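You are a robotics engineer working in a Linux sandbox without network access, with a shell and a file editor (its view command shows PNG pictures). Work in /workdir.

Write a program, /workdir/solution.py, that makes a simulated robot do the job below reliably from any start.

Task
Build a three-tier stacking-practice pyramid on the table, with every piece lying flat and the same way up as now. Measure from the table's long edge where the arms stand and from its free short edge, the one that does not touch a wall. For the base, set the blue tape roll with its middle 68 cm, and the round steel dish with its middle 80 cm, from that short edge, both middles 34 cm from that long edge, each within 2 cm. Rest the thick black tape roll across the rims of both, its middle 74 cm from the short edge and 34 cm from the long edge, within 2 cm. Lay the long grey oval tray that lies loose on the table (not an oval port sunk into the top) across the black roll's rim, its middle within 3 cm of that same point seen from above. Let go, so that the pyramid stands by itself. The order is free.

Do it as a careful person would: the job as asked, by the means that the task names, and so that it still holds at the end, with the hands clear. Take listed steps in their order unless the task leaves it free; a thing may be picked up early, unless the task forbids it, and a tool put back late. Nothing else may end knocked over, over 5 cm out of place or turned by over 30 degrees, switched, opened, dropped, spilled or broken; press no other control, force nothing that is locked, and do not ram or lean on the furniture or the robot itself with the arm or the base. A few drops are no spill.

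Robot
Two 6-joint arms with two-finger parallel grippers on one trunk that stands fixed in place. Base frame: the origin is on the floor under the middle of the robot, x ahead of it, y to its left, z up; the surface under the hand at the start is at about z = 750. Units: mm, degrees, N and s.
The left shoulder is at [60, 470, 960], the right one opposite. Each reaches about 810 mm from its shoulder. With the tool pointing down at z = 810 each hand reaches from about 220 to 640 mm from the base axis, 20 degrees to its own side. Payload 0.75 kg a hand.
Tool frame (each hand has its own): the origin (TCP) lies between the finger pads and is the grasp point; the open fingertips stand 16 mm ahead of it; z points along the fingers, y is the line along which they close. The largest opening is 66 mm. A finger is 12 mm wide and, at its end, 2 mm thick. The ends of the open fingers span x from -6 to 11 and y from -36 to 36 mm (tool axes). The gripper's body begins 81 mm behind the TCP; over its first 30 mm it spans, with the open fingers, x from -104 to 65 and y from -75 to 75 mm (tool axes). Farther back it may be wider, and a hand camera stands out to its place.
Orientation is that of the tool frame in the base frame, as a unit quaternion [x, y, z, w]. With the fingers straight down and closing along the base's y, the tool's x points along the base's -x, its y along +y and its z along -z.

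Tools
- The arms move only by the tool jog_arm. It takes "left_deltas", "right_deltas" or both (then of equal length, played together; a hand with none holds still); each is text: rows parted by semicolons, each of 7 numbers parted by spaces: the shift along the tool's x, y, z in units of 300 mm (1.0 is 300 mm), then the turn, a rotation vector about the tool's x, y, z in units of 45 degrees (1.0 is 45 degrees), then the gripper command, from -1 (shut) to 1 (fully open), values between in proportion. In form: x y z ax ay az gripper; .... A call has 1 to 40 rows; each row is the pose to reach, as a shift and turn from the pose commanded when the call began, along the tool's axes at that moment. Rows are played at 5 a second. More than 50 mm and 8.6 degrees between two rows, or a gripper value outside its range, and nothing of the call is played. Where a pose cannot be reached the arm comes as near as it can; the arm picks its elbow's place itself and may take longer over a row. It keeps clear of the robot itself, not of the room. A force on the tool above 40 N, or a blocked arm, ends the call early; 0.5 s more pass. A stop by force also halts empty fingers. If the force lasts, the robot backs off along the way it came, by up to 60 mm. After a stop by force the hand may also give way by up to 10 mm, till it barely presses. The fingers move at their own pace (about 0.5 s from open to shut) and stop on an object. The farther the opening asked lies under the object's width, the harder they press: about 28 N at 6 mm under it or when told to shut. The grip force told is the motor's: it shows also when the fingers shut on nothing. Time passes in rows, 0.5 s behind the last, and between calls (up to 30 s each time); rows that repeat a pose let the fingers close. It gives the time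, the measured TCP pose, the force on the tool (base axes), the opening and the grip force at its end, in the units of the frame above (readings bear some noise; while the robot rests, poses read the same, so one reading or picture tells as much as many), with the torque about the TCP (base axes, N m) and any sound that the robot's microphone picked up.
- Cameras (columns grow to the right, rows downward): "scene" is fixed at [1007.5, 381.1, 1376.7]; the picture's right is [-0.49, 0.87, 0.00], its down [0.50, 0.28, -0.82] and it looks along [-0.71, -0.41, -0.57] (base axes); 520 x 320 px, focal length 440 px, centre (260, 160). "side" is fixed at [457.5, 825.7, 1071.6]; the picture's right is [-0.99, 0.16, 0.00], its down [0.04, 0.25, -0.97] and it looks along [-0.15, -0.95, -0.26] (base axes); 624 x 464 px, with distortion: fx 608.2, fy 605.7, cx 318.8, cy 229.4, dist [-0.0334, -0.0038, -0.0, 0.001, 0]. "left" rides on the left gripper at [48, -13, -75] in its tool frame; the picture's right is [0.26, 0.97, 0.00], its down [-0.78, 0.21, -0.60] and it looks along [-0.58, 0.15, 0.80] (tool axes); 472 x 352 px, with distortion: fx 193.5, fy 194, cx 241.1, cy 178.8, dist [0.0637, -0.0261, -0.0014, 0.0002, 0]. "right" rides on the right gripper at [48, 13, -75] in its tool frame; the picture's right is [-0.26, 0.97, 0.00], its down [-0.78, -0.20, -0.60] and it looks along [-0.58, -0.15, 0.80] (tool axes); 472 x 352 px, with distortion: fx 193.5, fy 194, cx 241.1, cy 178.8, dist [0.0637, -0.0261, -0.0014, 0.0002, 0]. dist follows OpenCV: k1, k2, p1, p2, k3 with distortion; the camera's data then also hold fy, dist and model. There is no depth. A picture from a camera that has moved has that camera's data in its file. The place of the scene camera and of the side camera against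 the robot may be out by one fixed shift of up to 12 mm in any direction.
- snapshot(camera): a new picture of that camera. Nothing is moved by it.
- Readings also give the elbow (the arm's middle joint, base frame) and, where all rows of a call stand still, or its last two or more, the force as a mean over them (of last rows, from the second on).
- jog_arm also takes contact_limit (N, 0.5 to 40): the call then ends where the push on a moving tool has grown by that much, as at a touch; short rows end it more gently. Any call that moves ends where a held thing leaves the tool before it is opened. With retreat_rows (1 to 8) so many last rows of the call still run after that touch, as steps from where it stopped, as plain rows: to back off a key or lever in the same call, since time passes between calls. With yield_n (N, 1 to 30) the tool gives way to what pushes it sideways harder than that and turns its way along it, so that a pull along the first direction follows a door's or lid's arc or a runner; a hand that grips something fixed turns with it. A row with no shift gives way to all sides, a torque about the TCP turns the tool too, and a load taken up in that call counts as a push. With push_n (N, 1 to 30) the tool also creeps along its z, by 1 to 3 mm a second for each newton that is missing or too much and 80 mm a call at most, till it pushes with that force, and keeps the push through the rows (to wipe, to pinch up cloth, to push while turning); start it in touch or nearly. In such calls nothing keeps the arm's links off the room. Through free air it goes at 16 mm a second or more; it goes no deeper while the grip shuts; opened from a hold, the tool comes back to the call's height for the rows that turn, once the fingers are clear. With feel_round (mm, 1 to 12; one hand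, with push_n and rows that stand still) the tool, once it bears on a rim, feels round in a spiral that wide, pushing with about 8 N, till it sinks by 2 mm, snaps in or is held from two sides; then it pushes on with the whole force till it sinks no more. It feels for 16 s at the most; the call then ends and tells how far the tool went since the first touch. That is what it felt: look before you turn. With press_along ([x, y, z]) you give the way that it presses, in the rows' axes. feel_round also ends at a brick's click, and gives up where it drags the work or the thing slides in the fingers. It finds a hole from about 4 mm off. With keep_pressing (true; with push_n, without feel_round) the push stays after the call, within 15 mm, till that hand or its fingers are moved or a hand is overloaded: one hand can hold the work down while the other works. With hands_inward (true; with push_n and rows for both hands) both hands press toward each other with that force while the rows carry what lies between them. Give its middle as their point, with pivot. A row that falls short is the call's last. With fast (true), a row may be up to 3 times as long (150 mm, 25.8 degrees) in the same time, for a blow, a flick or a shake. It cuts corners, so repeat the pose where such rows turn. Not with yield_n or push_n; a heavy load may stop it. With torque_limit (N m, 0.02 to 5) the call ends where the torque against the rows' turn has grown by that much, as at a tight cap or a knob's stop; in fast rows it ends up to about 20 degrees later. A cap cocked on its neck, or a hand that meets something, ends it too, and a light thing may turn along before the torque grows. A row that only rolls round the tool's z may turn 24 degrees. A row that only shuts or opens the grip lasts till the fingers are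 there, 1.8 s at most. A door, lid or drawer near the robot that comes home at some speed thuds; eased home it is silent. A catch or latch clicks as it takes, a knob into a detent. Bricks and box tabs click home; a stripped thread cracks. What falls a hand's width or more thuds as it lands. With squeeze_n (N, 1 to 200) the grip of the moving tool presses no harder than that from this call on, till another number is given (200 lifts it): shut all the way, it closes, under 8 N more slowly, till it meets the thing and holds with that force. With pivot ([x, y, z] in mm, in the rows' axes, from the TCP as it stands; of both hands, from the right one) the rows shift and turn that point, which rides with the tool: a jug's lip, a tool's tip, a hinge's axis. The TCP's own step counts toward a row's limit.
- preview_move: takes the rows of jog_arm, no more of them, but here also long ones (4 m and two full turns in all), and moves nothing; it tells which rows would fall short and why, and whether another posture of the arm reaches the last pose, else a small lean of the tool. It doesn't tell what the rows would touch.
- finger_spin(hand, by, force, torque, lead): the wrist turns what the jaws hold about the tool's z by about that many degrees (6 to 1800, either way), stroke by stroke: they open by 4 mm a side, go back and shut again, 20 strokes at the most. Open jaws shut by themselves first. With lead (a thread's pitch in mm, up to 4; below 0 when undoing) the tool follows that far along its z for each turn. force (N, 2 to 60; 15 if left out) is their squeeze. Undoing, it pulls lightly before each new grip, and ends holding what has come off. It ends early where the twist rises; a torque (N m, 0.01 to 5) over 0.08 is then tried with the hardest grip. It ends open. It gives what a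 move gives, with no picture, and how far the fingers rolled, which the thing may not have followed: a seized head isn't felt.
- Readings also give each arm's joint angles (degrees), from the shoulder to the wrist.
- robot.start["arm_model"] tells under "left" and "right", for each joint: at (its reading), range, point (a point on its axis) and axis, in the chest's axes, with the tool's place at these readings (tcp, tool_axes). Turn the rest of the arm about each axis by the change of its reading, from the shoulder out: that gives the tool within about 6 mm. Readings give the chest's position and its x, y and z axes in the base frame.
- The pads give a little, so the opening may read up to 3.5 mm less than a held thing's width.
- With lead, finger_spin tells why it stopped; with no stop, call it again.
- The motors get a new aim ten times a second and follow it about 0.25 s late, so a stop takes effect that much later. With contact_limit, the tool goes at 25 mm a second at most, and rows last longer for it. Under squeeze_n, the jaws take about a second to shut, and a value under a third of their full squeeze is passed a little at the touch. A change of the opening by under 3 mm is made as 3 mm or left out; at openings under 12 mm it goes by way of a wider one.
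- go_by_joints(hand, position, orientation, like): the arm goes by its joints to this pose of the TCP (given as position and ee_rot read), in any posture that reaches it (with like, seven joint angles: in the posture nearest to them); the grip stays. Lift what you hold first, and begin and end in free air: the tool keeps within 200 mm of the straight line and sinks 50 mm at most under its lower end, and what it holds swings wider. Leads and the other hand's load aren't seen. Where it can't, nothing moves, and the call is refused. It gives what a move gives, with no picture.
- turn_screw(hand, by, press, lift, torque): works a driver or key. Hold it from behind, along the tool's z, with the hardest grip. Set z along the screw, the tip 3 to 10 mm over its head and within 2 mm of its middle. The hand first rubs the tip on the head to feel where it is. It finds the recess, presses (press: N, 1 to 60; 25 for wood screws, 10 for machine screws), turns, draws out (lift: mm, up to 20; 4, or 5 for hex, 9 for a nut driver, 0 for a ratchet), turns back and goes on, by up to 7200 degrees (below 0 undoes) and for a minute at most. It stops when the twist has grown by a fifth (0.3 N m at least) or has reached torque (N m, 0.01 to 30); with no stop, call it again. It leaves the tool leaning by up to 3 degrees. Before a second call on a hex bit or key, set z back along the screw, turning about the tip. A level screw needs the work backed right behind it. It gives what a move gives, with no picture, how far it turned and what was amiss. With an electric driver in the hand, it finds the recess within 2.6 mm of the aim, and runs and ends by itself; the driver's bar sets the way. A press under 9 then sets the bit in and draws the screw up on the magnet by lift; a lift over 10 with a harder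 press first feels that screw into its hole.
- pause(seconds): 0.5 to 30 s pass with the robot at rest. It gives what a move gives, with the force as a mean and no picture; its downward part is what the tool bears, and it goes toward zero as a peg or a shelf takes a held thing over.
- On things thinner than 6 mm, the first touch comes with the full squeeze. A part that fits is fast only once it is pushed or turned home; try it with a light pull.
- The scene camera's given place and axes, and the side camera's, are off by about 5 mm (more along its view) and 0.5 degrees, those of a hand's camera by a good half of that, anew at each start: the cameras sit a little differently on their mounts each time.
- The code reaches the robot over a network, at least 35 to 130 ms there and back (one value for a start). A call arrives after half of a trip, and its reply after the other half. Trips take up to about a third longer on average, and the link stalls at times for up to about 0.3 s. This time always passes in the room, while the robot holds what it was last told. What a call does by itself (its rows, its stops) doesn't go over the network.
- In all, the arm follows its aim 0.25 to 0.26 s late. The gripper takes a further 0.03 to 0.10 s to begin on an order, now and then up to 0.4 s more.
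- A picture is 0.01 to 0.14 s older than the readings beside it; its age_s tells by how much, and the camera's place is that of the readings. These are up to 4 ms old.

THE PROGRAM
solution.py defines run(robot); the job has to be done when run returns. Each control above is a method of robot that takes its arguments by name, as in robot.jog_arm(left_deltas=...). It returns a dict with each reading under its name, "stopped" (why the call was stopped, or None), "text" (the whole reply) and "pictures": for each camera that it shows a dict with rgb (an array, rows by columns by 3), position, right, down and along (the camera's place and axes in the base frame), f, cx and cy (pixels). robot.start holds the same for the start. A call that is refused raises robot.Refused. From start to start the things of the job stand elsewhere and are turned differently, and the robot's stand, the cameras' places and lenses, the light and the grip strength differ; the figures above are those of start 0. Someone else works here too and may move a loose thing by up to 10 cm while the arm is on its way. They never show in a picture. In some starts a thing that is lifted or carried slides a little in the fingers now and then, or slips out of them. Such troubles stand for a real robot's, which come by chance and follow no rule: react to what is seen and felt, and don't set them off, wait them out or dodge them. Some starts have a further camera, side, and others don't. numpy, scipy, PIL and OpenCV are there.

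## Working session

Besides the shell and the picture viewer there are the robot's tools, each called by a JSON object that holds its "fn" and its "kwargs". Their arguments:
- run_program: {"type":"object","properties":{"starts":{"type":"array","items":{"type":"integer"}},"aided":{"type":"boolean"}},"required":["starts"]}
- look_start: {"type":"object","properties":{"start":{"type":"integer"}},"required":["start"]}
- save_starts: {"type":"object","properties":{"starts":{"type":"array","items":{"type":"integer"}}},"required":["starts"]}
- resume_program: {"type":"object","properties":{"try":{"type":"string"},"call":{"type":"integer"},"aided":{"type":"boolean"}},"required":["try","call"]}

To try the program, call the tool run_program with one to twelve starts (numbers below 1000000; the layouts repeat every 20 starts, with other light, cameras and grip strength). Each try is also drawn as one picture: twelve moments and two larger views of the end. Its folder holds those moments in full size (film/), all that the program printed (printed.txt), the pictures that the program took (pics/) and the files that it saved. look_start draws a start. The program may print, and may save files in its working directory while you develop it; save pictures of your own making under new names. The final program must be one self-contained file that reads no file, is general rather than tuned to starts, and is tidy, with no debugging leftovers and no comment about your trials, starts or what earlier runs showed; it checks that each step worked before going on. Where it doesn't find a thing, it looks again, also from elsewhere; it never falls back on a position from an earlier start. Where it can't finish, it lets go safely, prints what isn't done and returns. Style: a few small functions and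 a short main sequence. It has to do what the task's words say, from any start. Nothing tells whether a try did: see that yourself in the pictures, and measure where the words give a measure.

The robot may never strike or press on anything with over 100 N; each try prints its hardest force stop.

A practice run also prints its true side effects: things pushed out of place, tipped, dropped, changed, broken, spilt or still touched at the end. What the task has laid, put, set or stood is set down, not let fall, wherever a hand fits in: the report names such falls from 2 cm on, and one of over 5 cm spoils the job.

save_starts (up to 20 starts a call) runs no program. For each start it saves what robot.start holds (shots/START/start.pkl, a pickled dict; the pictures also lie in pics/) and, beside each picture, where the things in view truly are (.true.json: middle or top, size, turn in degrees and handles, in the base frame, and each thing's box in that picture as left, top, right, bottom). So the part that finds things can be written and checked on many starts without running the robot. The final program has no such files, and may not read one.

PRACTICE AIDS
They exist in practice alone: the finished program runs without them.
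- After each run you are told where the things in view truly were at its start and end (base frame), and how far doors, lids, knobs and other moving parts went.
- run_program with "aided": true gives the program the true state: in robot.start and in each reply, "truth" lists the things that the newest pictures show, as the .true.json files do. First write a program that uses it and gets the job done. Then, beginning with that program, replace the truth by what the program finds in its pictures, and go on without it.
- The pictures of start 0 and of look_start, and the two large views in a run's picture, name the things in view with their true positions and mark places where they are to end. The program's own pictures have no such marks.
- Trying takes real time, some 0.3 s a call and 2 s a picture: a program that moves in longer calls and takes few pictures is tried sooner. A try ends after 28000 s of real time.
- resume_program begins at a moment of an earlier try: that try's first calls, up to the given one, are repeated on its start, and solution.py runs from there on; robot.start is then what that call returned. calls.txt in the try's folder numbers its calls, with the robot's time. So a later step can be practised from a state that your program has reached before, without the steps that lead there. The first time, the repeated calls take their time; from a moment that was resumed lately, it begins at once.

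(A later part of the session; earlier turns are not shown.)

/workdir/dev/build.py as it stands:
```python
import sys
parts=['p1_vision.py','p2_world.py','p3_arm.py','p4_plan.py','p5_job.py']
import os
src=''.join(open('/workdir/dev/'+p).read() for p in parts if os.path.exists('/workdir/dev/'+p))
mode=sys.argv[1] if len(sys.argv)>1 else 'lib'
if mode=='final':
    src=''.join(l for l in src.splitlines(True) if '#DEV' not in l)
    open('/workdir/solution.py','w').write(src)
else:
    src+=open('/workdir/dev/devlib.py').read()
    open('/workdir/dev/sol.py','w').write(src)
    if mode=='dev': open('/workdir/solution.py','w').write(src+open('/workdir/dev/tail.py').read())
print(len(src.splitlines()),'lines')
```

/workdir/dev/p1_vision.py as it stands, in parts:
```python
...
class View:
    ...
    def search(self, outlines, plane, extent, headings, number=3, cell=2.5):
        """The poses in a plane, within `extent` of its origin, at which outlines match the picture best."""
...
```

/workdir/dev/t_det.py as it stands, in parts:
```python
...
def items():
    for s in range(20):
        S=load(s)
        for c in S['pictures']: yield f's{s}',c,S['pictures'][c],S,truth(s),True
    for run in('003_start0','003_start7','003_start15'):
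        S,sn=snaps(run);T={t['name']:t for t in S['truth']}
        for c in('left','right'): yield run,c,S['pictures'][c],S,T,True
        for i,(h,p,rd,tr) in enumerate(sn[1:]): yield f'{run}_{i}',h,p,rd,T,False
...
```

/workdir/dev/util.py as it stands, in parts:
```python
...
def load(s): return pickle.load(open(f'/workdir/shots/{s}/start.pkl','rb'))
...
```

{"fn": "run_program", "kwargs": {"starts": [205,203,114,2,41,12,306,316,327,309], "aided": true}}

```text
start 205: the program ran to its end; ended at 188 s after 124 calls; force stops 0; side effects: none; picture: runs/015_start205/film.png
truly, at the start (base frame, mm): masking tape middle [260.0, 240.0, 762.0], turned -90.0 degrees; left table side top [550.0, 60.0, 750.0], turned -90.0 degrees; steel parts dish middle [418.0, -134.0, 762.0], turned 75.0 degrees; duct tape middle [245.0, 51.0, 774.0], turned -107.0 degrees; left cable port cover middle [281.0, -208.0, 761.0], turned -90.0 degrees; screw practice block middle [410.0, 400.0, 767.0], turned -90.0 degrees; big cross-head screw middle [410.0, 450.0, 788.0], turned to 1080.0 degrees (shut 0.0, open 1080.0)
truly, at the end (base frame, mm): masking tape middle [490.0, 125.0, 762.0], turned -76.0 degrees; left table side top [550.0, 60.0, 750.0], turned -90.0 degrees; steel parts dish middle [493.0, 3.0, 762.0], turned 63.0 degrees; duct tape middle [491.0, 66.0, 799.0], turned -64.0 degrees; left cable port cover middle [490.0, 62.0, 834.0], turned -150.0 degrees; screw practice block middle [410.0, 400.0, 767.0], turned -90.0 degrees; right wing nut middle [350.0, 620.0, 771.0], turned -90.0 degrees; steel stud plate middle [350.0, 650.0, 762.0], turned -90.0 degrees; left wing nut middle [350.0, 680.0, 771.0], turned -90.0 degrees
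truly, parts that move: big cross-head screw turns from 0 (shut) to 1080 (open) degrees: 1080 at the start, 1080 to 1080 on the way, 1080 at the end; slotted screw turns from 0 (shut) to 1080 (open) degrees: 1080 at the start, 1080 to 1080 on the way, 1080 at the end; small cross-head screw turns from 0 (shut) to 1080 (open) degrees: 1080 at the start, 1080 to 1080 on the way, 1080 at the end; battery tester slider slides from 0 (shut) to 16 (open) mm: -0 at the start, -0 to -0 on the way, -0 at the end
The pyramid stands.
calls 124 cpu 10

start 203: the program ran to its end; ended at 185 s after 125 calls; force stops 0; side effects: none; picture: runs/015_start203/film.png
truly, at the start (base frame, mm): masking tape middle [385.0, 272.0, 762.0], turned -102.0 degrees; left table side top [550.0, 10.0, 750.0], turned -90.0 degrees; steel parts dish middle [430.0, -130.0, 762.0], turned -90.0 degrees; duct tape middle [331.0, 108.0, 774.0], turned -178.0 degrees; left cable port cover middle [219.0, -22.0, 761.0], turned -90.0 degrees; slotted screw middle [520.0, 370.0, 787.0], turned to 1080.0 degrees (shut 0.0, open 1080.0); small cross-head screw middle [520.0, 420.0, 787.0], turned to 1080.0 degrees (shut 0.0, open 1080.0); screw practice block middle [520.0, 420.0, 767.0], turned -90.0 degrees; big cross-head screw middle [520.0, 470.0, 788.0], turned to 1080.0 degrees (shut 0.0, open 1080.0); right wing nut middle [350.0, 570.0, 771.0], turned -90.0 degrees
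truly, at the end (base frame, mm): masking tape middle [492.0, 72.0, 762.0], turned -102.0 degrees; left table side top [550.0, 10.0, 750.0], turned -90.0 degrees; steel parts dish middle [494.0, -44.0, 762.0], turned -93.0 degrees; duct tape middle [493.0, 14.0, 799.0], turned 160.0 degrees; left cable port cover middle [497.0, 14.0, 834.0], turned 2.0 degrees; slotted screw middle [520.0, 370.0, 787.0], turned to 1080.0 degrees (shut 0.0, open 1080.0); small cross-head screw middle [520.0, 420.0, 787.0], turned to 1080.0 degrees (shut 0.0, open 1080.0); big cross-head screw middle [520.0, 470.0, 788.0], turned to 1080.0 degrees (shut 0.0, open 1080.0); screw practice block middle [520.0, 420.0, 767.0], turned -90.0 degrees; steel stud plate middle [350.0, 600.0, 762.0], turned -90.0 degrees; battery tester slider middle [525.0, 652.0, 778.0], slid to -0.0 (shut 0.0, open 16.0); battery tester middle [550.0, 620.0, 765.0], turned -90.0 degrees
truly, parts that move: slotted screw turns from 0 (shut) to 1080 (open) degrees: 1080 at the start, 1080 to 1080 on the way, 1080 at the end; small cross-head screw turns from 0 (shut) to 1080 (open) degrees: 1080 at the start, 1080 to 1080 on the way, 1080 at the end; big cross-head screw turns from 0 (shut) to 1080 (open) degrees: 1080 at the start, 1080 to 1080 on the way, 1080 at the end; battery tester slider slides from 0 (shut) to 16 (open) mm: -0 at the start, -0 to -0 on the way, -0 at the end; test box switch turns from -9 (shut) to 9 (open) degrees: -9 at the start, -9 to -9 on the way, -9 at the end
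The pyramid stands.
calls 125 cpu 11

start 114: the program ran to its end; ended at 200 s after 137 calls; force stops 0; side effects: none; picture: runs/015_start114/film.png
truly, at the start (base frame, mm): masking tape middle [248.0, 379.0, 762.0], turned 3.0 degrees; left table side top [500.0, 110.0, 750.0], turned -90.0 degrees; steel parts dish middle [430.0, -75.0, 762.0], turned 6.0 degrees; duct tape middle [285.0, 195.0, 774.0], turned 132.0 degrees; left cable port cover middle [254.0, -130.0, 761.0], turned -90.0 degrees; screw practice block middle [470.0, 512.0, 767.0], turned -90.0 degrees; big cross-head screw middle [470.0, 562.0, 788.0], turned to 1080.0 degrees (shut 0.0, open 1080.0)
truly, at the end (base frame, mm): masking tape middle [443.0, 175.0, 762.0], turned 3.0 degrees; left table side top [500.0, 110.0, 750.0], turned -90.0 degrees; steel parts dish middle [441.0, 50.0, 762.0], turned 7.0 degrees; duct tape middle [444.0, 116.0, 799.0], turned 132.0 degrees; left cable port cover middle [442.0, 109.0, 834.0], turned -91.0 degrees; screw practice block middle [470.0, 512.0, 767.0], turned -90.0 degrees; big cross-head screw middle [470.0, 562.0, 788.0], turned to 1080.0 degrees (shut 0.0, open 1080.0); big cross-head screwdriver middle [395.0, -675.0, 760.0], turned -72.0 degrees; right wing nut middle [300.0, 670.0, 771.0], turned -90.0 degrees; left tray link middle [658.0, -557.0, 851.0], turned to 120.0 degrees (shut 0.0, open 120.0); mains tester screwdriver middle [464.0, -669.0, 756.0], turned -61.0 degrees; steel stud plate middle [300.0, 700.0, 762.0], turned -90.0 degrees
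truly, parts that move: big cross-head screw turns from 0 (shut) to 1080 (open) degrees: 1080 at the start, 1080 to 1080 on the way, 1080 at the end; left tray link turns from 0 (shut) to 120 (open) degrees: 120 at the start, 120 to 120 on the way, 120 at the end; toolbox latch turns from 0 (shut) to 160 (open) degrees: 160 at the start, 160 to 160 on the way, 160 at the end; slotted screw turns from 0 (shut) to 1080 (open) degrees: 1080 at the start, 1080 to 1080 on the way, 1080 at the end; battery tester slider slides from 0 (shut) to 16 (open) mm: -0 at the start, -0 to -0 on the way, -0 at the end; small cross-head screw turns from 0 (shut) to 1080 (open) degrees: 1080 at the start, 1080 to 1080 on the way, 1080 at the end; test box switch turns from -9 (shut) to 9 (open) degrees: -9 at the start, -9 to -9 on the way, -9 at the end
Looking again: the blue tape roll is not where it was.
The pyramid stands.
calls 137 cpu 12

start 2: the program ran to its end; ended at 201 s after 126 calls; force stops 0; side effects: none; picture: runs/015_start2/film.png
truly, at the start (base frame, mm): masking tape middle [295.0, 250.0, 762.0], turned 83.0 degrees; left table side top [600.0, 60.0, 750.0], turned -90.0 degrees; steel parts dish middle [532.0, -124.0, 762.0], turned -2.0 degrees; duct tape middle [262.0, 85.0, 774.0], turned -33.0 degrees; left cable port cover middle [235.0, -138.0, 761.0], turned -90.0 degrees; screw practice block middle [517.0, 400.0, 767.0], turned -90.0 degrees; right wing nut middle [400.0, 620.0, 771.0], turned -90.0 degrees
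truly, at the end (base frame, mm): masking tape middle [542.0, 124.0, 762.0], turned 117.0 degrees; left table side top [600.0, 60.0, 750.0], turned -90.0 degrees; steel parts dish middle [546.0, 1.0, 762.0], turned -19.0 degrees; duct tape middle [543.0, 67.0, 799.0], turned -34.0 degrees; left cable port cover middle [545.0, 63.0, 834.0], turned -29.0 degrees; screw practice block middle [517.0, 400.0, 767.0], turned -90.0 degrees; right wing nut middle [400.0, 620.0, 771.0], turned -90.0 degrees; steel stud plate middle [400.0, 650.0, 762.0], turned -90.0 degrees; left wing nut middle [400.0, 680.0, 771.0], turned -90.0 degrees
truly, parts that move: big cross-head screw turns from 0 (shut) to 1080 (open) degrees: 1080 at the start, 1080 to 1080 on the way, 1080 at the end; battery tester slider slides from 0 (shut) to 16 (open) mm: -0 at the start, -0 to -0 on the way, -0 at the end; slotted screw turns from 0 (shut) to 1080 (open) degrees: 1080 at the start, 1080 to 1080 on the way, 1080 at the end; small cross-head screw turns from 0 (shut) to 1080 (open) degrees: 1080 at the start, 1080 to 1080 on the way, 1080 at the end
The pyramid stands.
calls 126 cpu 11

start 41: the program ran to its end; ended at 191 s after 125 calls; force stops 0; side effects: none; picture: runs/015_start41/film.png
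truly, at the start (base frame, mm): masking tape middle [370.0, 113.0, 762.0], turned -80.0 degrees; left table side top [500.0, 60.0, 750.0], turned -90.0 degrees; steel parts dish middle [380.0, -238.0, 762.0], turned -90.0 degrees; duct tape middle [295.0, -40.0, 774.0], turned -94.0 degrees; left cable port cover middle [271.0, -221.0, 761.0], turned -90.0 degrees; screw practice block middle [470.0, 312.0, 767.0], turned -90.0 degrees
truly, at the end (base frame, mm): masking tape middle [444.0, 118.0, 762.0], turned -80.0 degrees; left table side top [500.0, 60.0, 750.0], turned -90.0 degrees; steel parts dish middle [443.0, 0.0, 762.0], turned -90.0 degrees; duct tape middle [439.0, 61.0, 799.0], turned -95.0 degrees; left cable port cover middle [439.0, 60.0, 834.0], turned -137.0 degrees; big cross-head screw middle [470.0, 362.0, 788.0], turned to 1080.0 degrees (shut 0.0, open 1080.0); screw practice block middle [470.0, 312.0, 767.0], turned -90.0 degrees; right wing nut middle [300.0, 620.0, 771.0], turned -90.0 degrees; steel stud plate middle [300.0, 650.0, 762.0], turned -90.0 degrees; left wing nut middle [300.0, 680.0, 771.0], turned -90.0 degrees; big cross-head screwdriver middle [395.0, -725.0, 760.0], turned -72.0 degrees; left tray link middle [658.0, -607.0, 851.0], turned to 120.0 degrees (shut 0.0, open 120.0); battery tester middle [500.0, 670.0, 765.0], turned -90.0 degrees
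truly, parts that move: left tray link turns from 0 (shut) to 120 (open) degrees: 120 at the start, 120 to 120 on the way, 120 at the end; big cross-head screw turns from 0 (shut) to 1080 (open) degrees: 1080 at the start, 1080 to 1080 on the way, 1080 at the end; battery tester slider slides from 0 (shut) to 16 (open) mm: -0 at the start, -0 to -0 on the way, -0 at the end; test box switch turns from -9 (shut) to 9 (open) degrees: -9 at the start, -9 to -9 on the way, -9 at the end; slotted screw turns from 0 (shut) to 1080 (open) degrees: 1080 at the start, 1080 to 1080 on the way, 1080 at the end
The pyramid stands.
calls 125 cpu 11

start 12: the program ran to its end; ended at 200 s after 133 calls; force stops 0; side effects: none; picture: runs/015_start12/film.png
truly, at the start (base frame, mm): masking tape middle [341.0, 179.0, 762.0], turned 102.0 degrees; left table side top [550.0, 10.0, 750.0], turned -90.0 degrees; steel parts dish middle [376.0, -200.0, 762.0], turned -90.0 degrees; duct tape middle [274.0, -11.0, 774.0], turned -24.0 degrees; left cable port cover middle [254.0, -203.0, 761.0], turned -90.0 degrees; screw practice block middle [466.0, 350.0, 767.0], turned -90.0 degrees; big cross-head screw middle [466.0, 400.0, 788.0], turned to 1080.0 degrees (shut 0.0, open 1080.0)
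truly, at the end (base frame, mm): masking tape middle [488.0, 70.0, 762.0], turned 89.0 degrees; left table side top [550.0, 10.0, 750.0], turned -90.0 degrees; steel parts dish middle [487.0, -53.0, 762.0], turned -89.0 degrees; duct tape middle [486.0, 13.0, 799.0], turned -28.0 degrees; left cable port cover middle [489.0, 11.0, 834.0], turned -148.0 degrees; big cross-head screw middle [466.0, 400.0, 788.0], turned to 1080.0 degrees (shut 0.0, open 1080.0); screw practice block middle [466.0, 350.0, 767.0], turned -90.0 degrees; steel stud plate middle [350.0, 600.0, 762.0], turned -90.0 degrees; battery tester slider middle [525.0, 652.0, 778.0], slid to -0.0 (shut 0.0, open 16.0); battery tester middle [550.0, 620.0, 765.0], turned -90.0 degrees
truly, parts that move: big cross-head screw turns from 0 (shut) to 1080 (open) degrees: 1080 at the start, 1080 to 1080 on the way, 1080 at the end; battery tester slider slides from 0 (shut) to 16 (open) mm: -0 at the start, -0 to -0 on the way, -0 at the end; slotted screw turns from 0 (shut) to 1080 (open) degrees: 1080 at the start, 1080 to 1080 on the way, 1080 at the end
The pyramid stands.
calls 133 cpu 11

start 306: the program ran to its end; ended at 217 s after 143 calls; force stops 0; side effects: none; picture: runs/015_start306/film.png
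truly, at the start (base frame, mm): masking tape middle [370.0, 268.0, 762.0], turned -90.0 degrees; left table side top [550.0, 10.0, 750.0], turned -90.0 degrees; steel parts dish middle [532.0, -66.0, 762.0], turned 76.0 degrees; duct tape middle [276.0, 108.0, 774.0], turned 5.0 degrees; left cable port cover middle [218.0, -70.0, 761.0], turned -90.0 degrees; screw practice block middle [520.0, 428.0, 767.0], turned -90.0 degrees
truly, at the end (base frame, mm): masking tape middle [500.0, 68.0, 762.0], turned -52.0 degrees; left table side top [550.0, 10.0, 750.0], turned -90.0 degrees; steel parts dish middle [498.0, -53.0, 762.0], turned 77.0 degrees; duct tape middle [498.0, 11.0, 799.0], turned 7.0 degrees; left cable port cover middle [498.0, 10.0, 834.0], turned -30.0 degrees; big cross-head screw middle [520.0, 478.0, 788.0], turned to 1080.0 degrees (shut 0.0, open 1080.0); right wing nut middle [350.0, 570.0, 771.0], turned -90.0 degrees; screw practice block middle [520.0, 428.0, 767.0], turned -90.0 degrees; steel stud plate middle [350.0, 600.0, 762.0], turned -90.0 degrees; left wing nut middle [350.0, 630.0, 771.0], turned -90.0 degrees; battery tester slider middle [525.0, 652.0, 778.0], slid to -0.0 (shut 0.0, open 16.0); battery tester middle [550.0, 620.0, 765.0], turned -90.0 degrees
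truly, parts that move: big cross-head screw turns from 0 (shut) to 1080 (open) degrees: 1080 at the start, 1080 to 1080 on the way, 1080 at the end; battery tester slider slides from 0 (shut) to 16 (open) mm: -0 at the start, -0 to -0 on the way, -0 at the end; test box switch turns from -9 (shut) to 9 (open) degrees: -9 at the start, -9 to -9 on the way, -9 at the end; slotted screw turns from 0 (shut) to 1080 (open) degrees: 1080 at the start, 1080 to 1080 on the way, 1080 at the end; small cross-head screw turns from 0 (shut) to 1080 (open) degrees: 1080 at the start, 1080 to 1080 on the way, 1080 at the end
Looking again: the blue tape roll is not where it was.
The pyramid stands.
calls 143 cpu 12

start 316: the program ran to its end; ended at 328 s after 194 calls; force stops 0; side effects: none; picture: runs/015_start316/film.png
truly, at the start (base frame, mm): masking tape middle [370.0, 249.0, 762.0], turned -90.0 degrees; left table side top [550.0, 10.0, 750.0], turned -90.0 degrees; steel parts dish middle [449.0, -60.0, 762.0], turned -102.0 degrees; duct tape middle [257.0, 86.0, 774.0], turned -143.0 degrees; left cable port cover middle [222.0, -155.0, 761.0], turned -90.0 degrees; slotted screw middle [520.0, 359.0, 787.0], turned to 1080.0 degrees (shut 0.0, open 1080.0); screw practice block middle [520.0, 409.0, 767.0], turned -90.0 degrees
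truly, at the end (base frame, mm): masking tape middle [490.0, 71.0, 762.0], turned -91.0 degrees; left table side top [550.0, 10.0, 750.0], turned -90.0 degrees; steel parts dish middle [491.0, -54.0, 762.0], turned -103.0 degrees; duct tape middle [489.0, 12.0, 799.0], turned -113.0 degrees; left cable port cover middle [487.0, 9.0, 834.0], turned -148.0 degrees; slotted screw middle [520.0, 359.0, 787.0], turned to 1080.0 degrees (shut 0.0, open 1080.0); big cross-head screw middle [520.0, 459.0, 788.0], turned to 1080.0 degrees (shut 0.0, open 1080.0); screw practice block middle [520.0, 409.0, 767.0], turned -90.0 degrees; steel stud plate middle [350.0, 600.0, 762.0], turned -90.0 degrees; battery tester slider middle [525.0, 652.0, 778.0], slid to -0.0 (shut 0.0, open 16.0); battery tester middle [550.0, 620.0, 765.0], turned -90.0 degrees
truly, parts that move: slotted screw turns from 0 (shut) to 1080 (open) degrees: 1080 at the start, 1080 to 1080 on the way, 1080 at the end; big cross-head screw turns from 0 (shut) to 1080 (open) degrees: 1080 at the start, 1080 to 1080 on the way, 1080 at the end; battery tester slider slides from 0 (shut) to 16 (open) mm: -0 at the start, -0 to -0 on the way, -0 at the end; small cross-head screw turns from 0 (shut) to 1080 (open) degrees: 1080 at the start, 1080 to 1080 on the way, 1080 at the end; test box switch turns from -9 (shut) to 9 (open) degrees: -9 at the start, -9 to -9 on the way, -9 at the end
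The pyramid stands.
calls 194 cpu 15

start 327: the program ran to its end; ended at 239 s after 157 calls; force stops 0; side effects: none; picture: runs/015_start327/film.png
truly, at the start (base frame, mm): masking tape middle [480.0, 93.0, 762.0], turned -13.0 degrees; left table side top [650.0, 110.0, 750.0], turned -90.0 degrees; steel parts dish middle [530.0, -178.0, 762.0], turned -90.0 degrees; duct tape middle [314.0, 57.0, 774.0], turned 11.0 degrees; left cable port cover middle [303.0, -189.0, 761.0], turned -90.0 degrees; slotted screw middle [620.0, 322.0, 787.0], turned to 1080.0 degrees (shut 0.0, open 1080.0); small cross-head screw middle [620.0, 372.0, 787.0], turned to 1080.0 degrees (shut 0.0, open 1080.0); screw practice block middle [620.0, 372.0, 767.0], turned -90.0 degrees
truly, at the end (base frame, mm): masking tape middle [594.0, 176.0, 762.0], turned -12.0 degrees; left table side top [650.0, 110.0, 750.0], turned -90.0 degrees; steel parts dish middle [598.0, 53.0, 762.0], turned -26.0 degrees; duct tape middle [596.0, 121.0, 799.0], turned 20.0 degrees; left cable port cover middle [597.0, 115.0, 834.0], turned -42.0 degrees; small cross-head screw middle [620.0, 372.0, 787.0], turned to 1080.0 degrees (shut 0.0, open 1080.0); slotted screw middle [620.0, 322.0, 787.0], turned to 1080.0 degrees (shut 0.0, open 1080.0); screw practice block middle [620.0, 372.0, 767.0], turned -90.0 degrees
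truly, parts that move: slotted screw turns from 0 (shut) to 1080 (open) degrees: 1080 at the start, 1080 to 1080 on the way, 1080 at the end; small cross-head screw turns from 0 (shut) to 1080 (open) degrees: 1080 at the start, 1080 to 1080 on the way, 1080 at the end; big cross-head screw turns from 0 (shut) to 1080 (open) degrees: 1080 at the start, 1080 to 1080 on the way, 1080 at the end; battery tester slider slides from 0 (shut) to 16 (open) mm: -0 at the start, -0 to -0 on the way, -0 at the end
The pyramid stands.
calls 157 cpu 14

start 309: the program ran to its end; ended at 211 s after 143 calls; force stops 0; side effects: none; picture: runs/015_start309/film.png
truly, at the start (base frame, mm): masking tape middle [267.0, 324.0, 762.0], turned 177.0 degrees; left table side top [600.0, 60.0, 750.0], turned -90.0 degrees; steel parts dish middle [384.0, -150.0, 762.0], turned -90.0 degrees; duct tape middle [330.0, 63.0, 774.0], turned -13.0 degrees; left cable port cover middle [256.0, -229.0, 761.0], turned -90.0 degrees; screw practice block middle [474.0, 400.0, 767.0], turned -90.0 degrees; big cross-head screw middle [474.0, 450.0, 788.0], turned to 1080.0 degrees (shut 0.0, open 1080.0)
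truly, at the end (base frame, mm): masking tape middle [543.0, 122.0, 762.0], turned -153.0 degrees; left table side top [600.0, 60.0, 750.0], turned -90.0 degrees; steel parts dish middle [545.0, 2.0, 762.0], turned -120.0 degrees; duct tape middle [544.0, 62.0, 799.0], turned -12.0 degrees; left cable port cover middle [538.0, 59.0, 834.0], turned -134.0 degrees; big cross-head screw middle [474.0, 450.0, 788.0], turned to 1080.0 degrees (shut 0.0, open 1080.0); screw practice block middle [474.0, 400.0, 767.0], turned -90.0 degrees; steel stud plate middle [400.0, 650.0, 762.0], turned -90.0 degrees
truly, parts that move: big cross-head screw turns from 0 (shut) to 1080 (open) degrees: 1080 at the start, 1080 to 1080 on the way, 1080 at the end; battery tester slider slides from 0 (shut) to 16 (open) mm: -0 at the start, -0 to -0 on the way, -0 at the end; slotted screw turns from 0 (shut) to 1080 (open) degrees: 1080 at the start, 1080 to 1080 on the way, 1080 at the end; small cross-head screw turns from 0 (shut) to 1080 (open) degrees: 1080 at the start, 1080 to 1080 on the way, 1080 at the end
Looking again: the black tape roll is not where it was.
The pyramid stands.
calls 143 cpu 12
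```

```bash
cd /workdir/dev; export OMP_NUM_THREADS=1; grep -v '  go' ../runs/015_start316/notes.txt | tail -n +6 | cut -c1-170 | grep -v 'carried\|at grasp\|shut\|load'; cat > errs.py <<'E'
import pickle,glob,numpy as np,sys,re
np.set_printoptions(precision=1,suppress=True,linewidth=200)
N={'masking tape':60,'steel parts dish':-60,'duct tape':0,'left cable port cover':0};E=[];D=[]
for pat in sys.argv[1:]:
  for f in sorted(glob.glob('/workdir/runs/%s/log.pkl'%pat)):
    s,l=pickle.load(open(f,'rb'));T={}
    for r in [s]+[e[2] for e in l]:
        for t in r.get('truth') or ():T[t['name']]=t
    top=T['left table side']['top']
    E.append([np.array(T[n]['centre'][:2])-[top[0]-60,top[1]+y] for n,y in N.items()])
    last=[x for x in open(f.replace('log.pkl','notes.txt')) if 'state' in x][-1]
    D.append(np.mean([np.array(m.split(),float) for m in re.findall(r'd\[(.*?)\]',last)],0))
E=np.array(E);D=np.array(D);print(len(E),'mean',E.mean(0).ravel(),'sd',E.std(0).ravel(),'max',np.linalg.norm(E,axis=2).max(0));print('estimate - truth',D.mean(0),D.std(0))
E
python errs.py '009*' '01[0345]*'; python - <<'E'
import glob,re,numpy as np
E=[]
for f in sorted(glob.glob('/workdir/runs/015*/notes.txt')):
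    for l in open(f):
        m=re.search(r'at grasp \[(.*?)\]',l)
        if m:E.append(np.array(m.group(1).split(),float))
E=np.array(E);print(len(E),np.percentile(np.linalg.norm(E,axis=1),[50,75,90,95,100]),np.percentile(E[:,2],[2,10,50,90,98]))
E
```

```text
[44] state oval  [-265 -163  -73] t0 d[3 2 0] | black [-233   75  -26] t0 d[ 1 -1 -1] | steel [-40  -8   0] t0 d[1 2 0] | blue  [-120  178    0] t0 d[ 0 -2  1]
[44] plan blue tape roll left cost 11 tilt 0 at [-28.2  37.8] turn -0 r [334.2 538. ] to [483.8  68.8 750. ]
[82] state oval  [-265 -164  -73] t0 d[3 1 0] | black [-233   74  -26] t1 d[ 1 -2 -1] | steel [-40  -9   1] t1 d[1 1 0] | blue  [-1  0  0] t0 d[ 0 -1  1]
[82] plan steel dish right cost 4 tilt 14 at [-47.3 -13.7] turn -0 r [480.2 513.3] to [484.4 -50.5 750. ]
[119] state oval  [-265 -165  -73] t1 d[3 0 0] | black [-233   74  -26] t1 d[ 1 -2 -1] | blue  [0 0 0] t0 d[ 0 -1  1] | steel [ 1 -3  0] t1 d[ 0  1 -1]
[119] plan black tape roll left cost 35 tilt 0 at [-6.8 47.7] turn 30 r [388.7 580.4] to [484.4  10.3 775. ]
[160] state oval  [-265 -165  -73] t1 d[3 0 0] | blue  [-1 -1  0] t1 d[-1 -2  0] | steel [ 1 -4  0] t1 d[0 0 0] | black [-1  1  0] t1 d[ 0 -1  0]
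[160] plan oval tray right cost 65 tilt 30 at [ 2.8 26.2] turn -60 r [293.5 535.6] to [484.9  10.7 823. ]
[194] state blue  [-1  0 -1] t1 d[-1 -1  0] | steel [ 1 -3  0] t1 d[0 1 0] | black [-3  1  0] t1 d[-1 -1  0] | oval  [-3 -2  0] t1 d[ 0 -1  0]
38 mean [2.3 1.4 2.8 1.1 1.3 2.1 1.9 0.7] sd [2.8 2.4 3.4 2.7 2.9 2.8 3.3 2.5] max [10.2 11.  12.5  8.6]
estimate - truth [-1.6 -2.3  0. ] [2.  1.5 0.2]
41 [1.92873015 2.38537209 3.31360831 4.79374593 5.83180932] [-1.82 -1.6   0.3   1.6   3.02]
```

```bash
cd /workdir/dev; export OMP_NUM_THREADS=1; head -8 ../runs/015_start316/notes.txt | cut -c1-150; grep -n 'new body\|missing' ../runs/015_start316/notes.txt; python pv.py 015_start316 1,28,30,42,44,66 | cut -c1-420
```

```text
[1] new body oval tray [ 229.9 -150.9  750. ] tilt 0.1 flat score 1.00 least 0.65 sur 2
[1] new body black tape roll [268.1  86.5 750. ] tilt 0.2 flat score 0.82 least 0.65 sur 8
[1] new body steel dish [456.8 -62.2 750.1] tilt 0.2 flat score 1.00 least 0.65 sur 3
[1] new body blue tape roll [380.9 243.5 750. ] tilt 0.0 flat score 0.95 least 0.65 sur 4
[2]   go right [ 320. -160. 1040.] err [-0.3  1.3  0.5] 0.3 F [13.1, 14.9, 5.1] r509 lead [-0.1 -1.1  0.5  0.1  0.2 -0.4]
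[4]   go right [ 380. -120. 1020.] err [ 0.7 -0.4 -4.6] 0.7 F [-13.4, -15.3, -5.5] r541 lead [ 0.1  1.  -0.5 -0.1 -0.2 -0.1]
[6]   go right [ 400. -160. 1020.] err [-1.2  0.2  3.4] 0.6 F [12.8, 13.4, 4.5] r502 lead [-0.1 -1.   0.5 -0.3 -0.2  0.1]
[8]   go right [ 340. -390. 1070.] err [-2.1 -1.8 -1. ] 1.3 F [13.3, 3.7, 4.7] r414 lead [-0.1 -1.   0.5  0.1  0.2 -0.1]
1:[1] new body oval tray [ 229.9 -150.9  750. ] tilt 0.1 flat score 1.00 least 0.65 sur 2
2:[1] new body black tape roll [268.1  86.5 750. ] tilt 0.2 flat score 0.82 least 0.65 sur 8
3:[1] new body steel dish [456.8 -62.2 750.1] tilt 0.2 flat score 1.00 least 0.65 sur 3
4:[1] new body blue tape roll [380.9 243.5 750. ] tilt 0.0 flat score 0.95 least 0.65 sur 4
1 scene acc n86 s2; seek oval  True; acc n95 s8; seek black True; acc n66 s3; seek steel True; acc n103 s4; seek blue  True
       | L [0. 0. 0. 0. 0. 0.] R [0. 0. 0. 0. 0. 0.]
28 scene steel sh1.00 in0.89 px0.5; acc n54 s7; blue  sh0.94 in0.44 px0.3; acc n44 s6
      blue  [ 0 -2  1] steel [1 2 0] black [ 1 -1 -1] oval  [3 2 0] | L [ 0.  -0.3  0.1  0.1  1.6 -1.5] R [ 0.7  0.2  0.1 -0.7  0.9  0. ]
30 hand black sh1.00 in0.71 px0.3; acc n91 s3; blue  sh0.92 in0.91 px0.2; acc n103 s4
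      blue  [ 0 -1  1] steel [1 2 0] black [ 1 -1 -1] oval  [3 2 0] | L [ 0.  -0.3  0.1  0.1  1.6 -1.5] R [ 0.7  0.2  0.1 -0.7  0.9  0. ]
42 hand steel sh1.00 in1.00 px0.3; acc n66 s2
      blue  [ 0 -1  1] steel [1 2 0] black [ 1 -1 -1] oval  [3 2 0] | L [ 0.1 -0.5  0.2  0.1  1.6 -1.4] R [ 0.7  0.2 -0.  -0.8  0.9 -0. ]
44 hand oval  sh1.00 in0.34 px0.3; acc n29 s1; steel sh0.98 in1.00 px0.5; acc n65 s6
      blue  [ 0 -2  1] steel [1 2 0] black [ 1 -1 -1] oval  [3 2 0] | L [ 0.1 -0.5  0.2  0.1  1.6 -1.4] R [ 0.7  0.1 -0.  -0.8  1.  -0.1]
66 scene steel sh0.96 in0.96 px0.0; acc n55 s4; blue  sh0.99 in1.00 px0.8; acc n119 s6
      blue  [0 0 1] steel [1 1 0] black [ 1 -2 -1] oval  [3 1 0] | L [ 0.1 -0.4  0.2 -0.   1.5 -1.4] R [ 0.6  0.1 -0.  -0.8  0.9 -0. ]
```

View /workdir/pics/a.png

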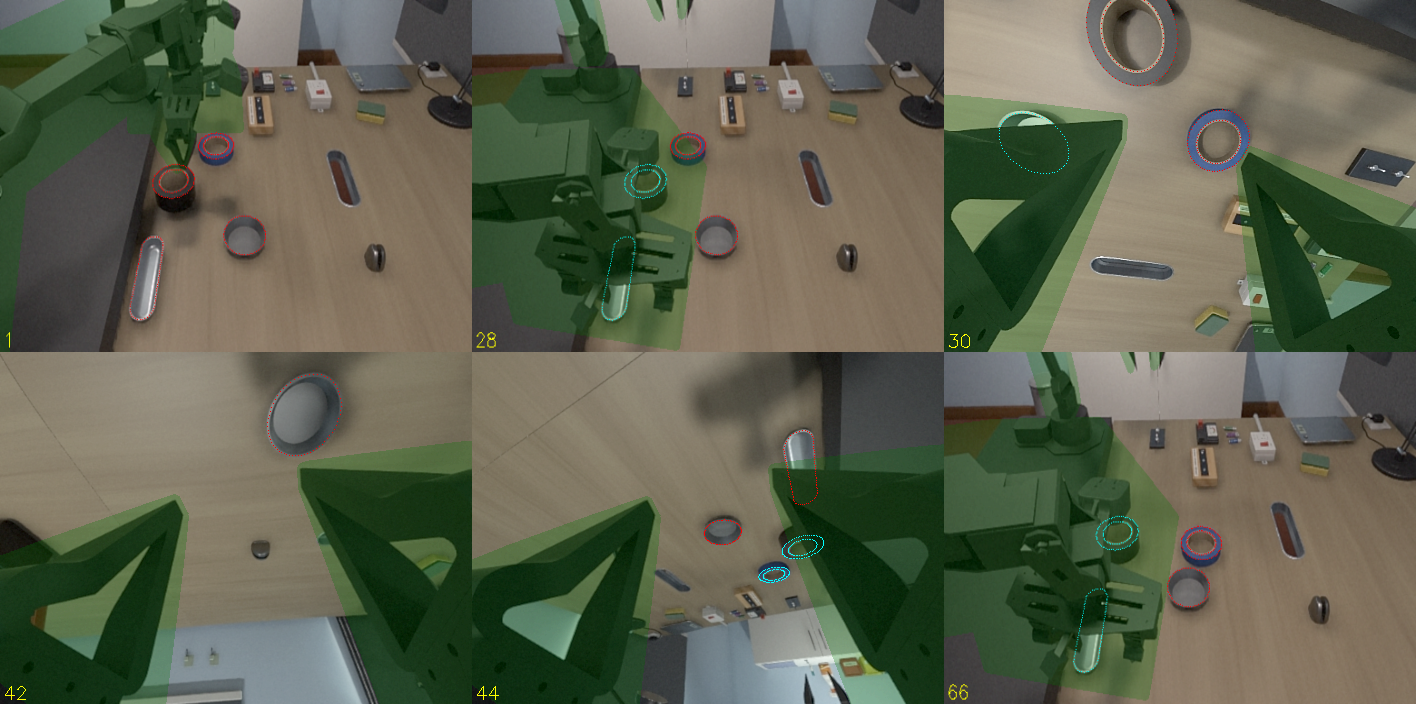

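```bash
cd /workdir; python dev/build.py final; python -c "import solution"; awk 'length>120 {print FILENAME": "FNR": "length}' solution.py; grep -nE 'note\(|draw\(|OPT|TRACE|EVENTS|DEV|truth|open\(' solution.py; cp solution.py dev/final_v2.py; diff dev/final_v1.py solution.py
```

```text
1037 lines
995:def withdraw(plan):
1025:        seen = withdraw(plan) if plan else set().union(*map(look_round, world.arms))
164,165c164,165
< def hand_points(opening):
<     return np.vstack([*finger_points(opening), HAND_BASE])
---
> def hand_points(opening, grow=0.0):
>     return np.vstack([*finger_points(opening + 2 * grow), HAND_BASE + np.sign(HAND_BASE) * [0, grow, 0]])
581c581
<     SLACK = np.array([0.05, 1.0, 0.35, 0.05, 0.2, 0.05])  # by this much friction makes each joint trail its command
---
>     SLACK = np.array([0.08, 1.0, 0.45, 0.05, 0.2, 0.05])  # by this much friction makes each joint trail its command
664c664,665
<         now, way = self.joints(), np.sign(aim - self.joints())
---
>         now = self.joints()
>         way = np.sign(np.where(abs(aim - now) > 0.2, aim - now, self.lead))
671c672,673
<         self.lead = np.where(abs(aim - now) > 6, way * self.SLACK, aim + lead - self.joints())
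---
>         trail = np.where(abs(aim - now) > 6, 0, aim + lead - self.joints())
>         self.lead = way * np.maximum(way * trail, self.SLACK)
760c762
<     for spare, price in ((0, np.inf), (20, 15)):
---
>     for grow, price in ((0, np.inf), (10, 15)):
762c764
<         cost[open_to] += np.where(relief.clearance(tools[open_to], hand_points(piece.opening + spare)) < 1, price, 0)
---
>         cost[open_to] += np.where(relief.clearance(tools[open_to], hand_points(piece.opening, grow)) < 1, price, 0)
```

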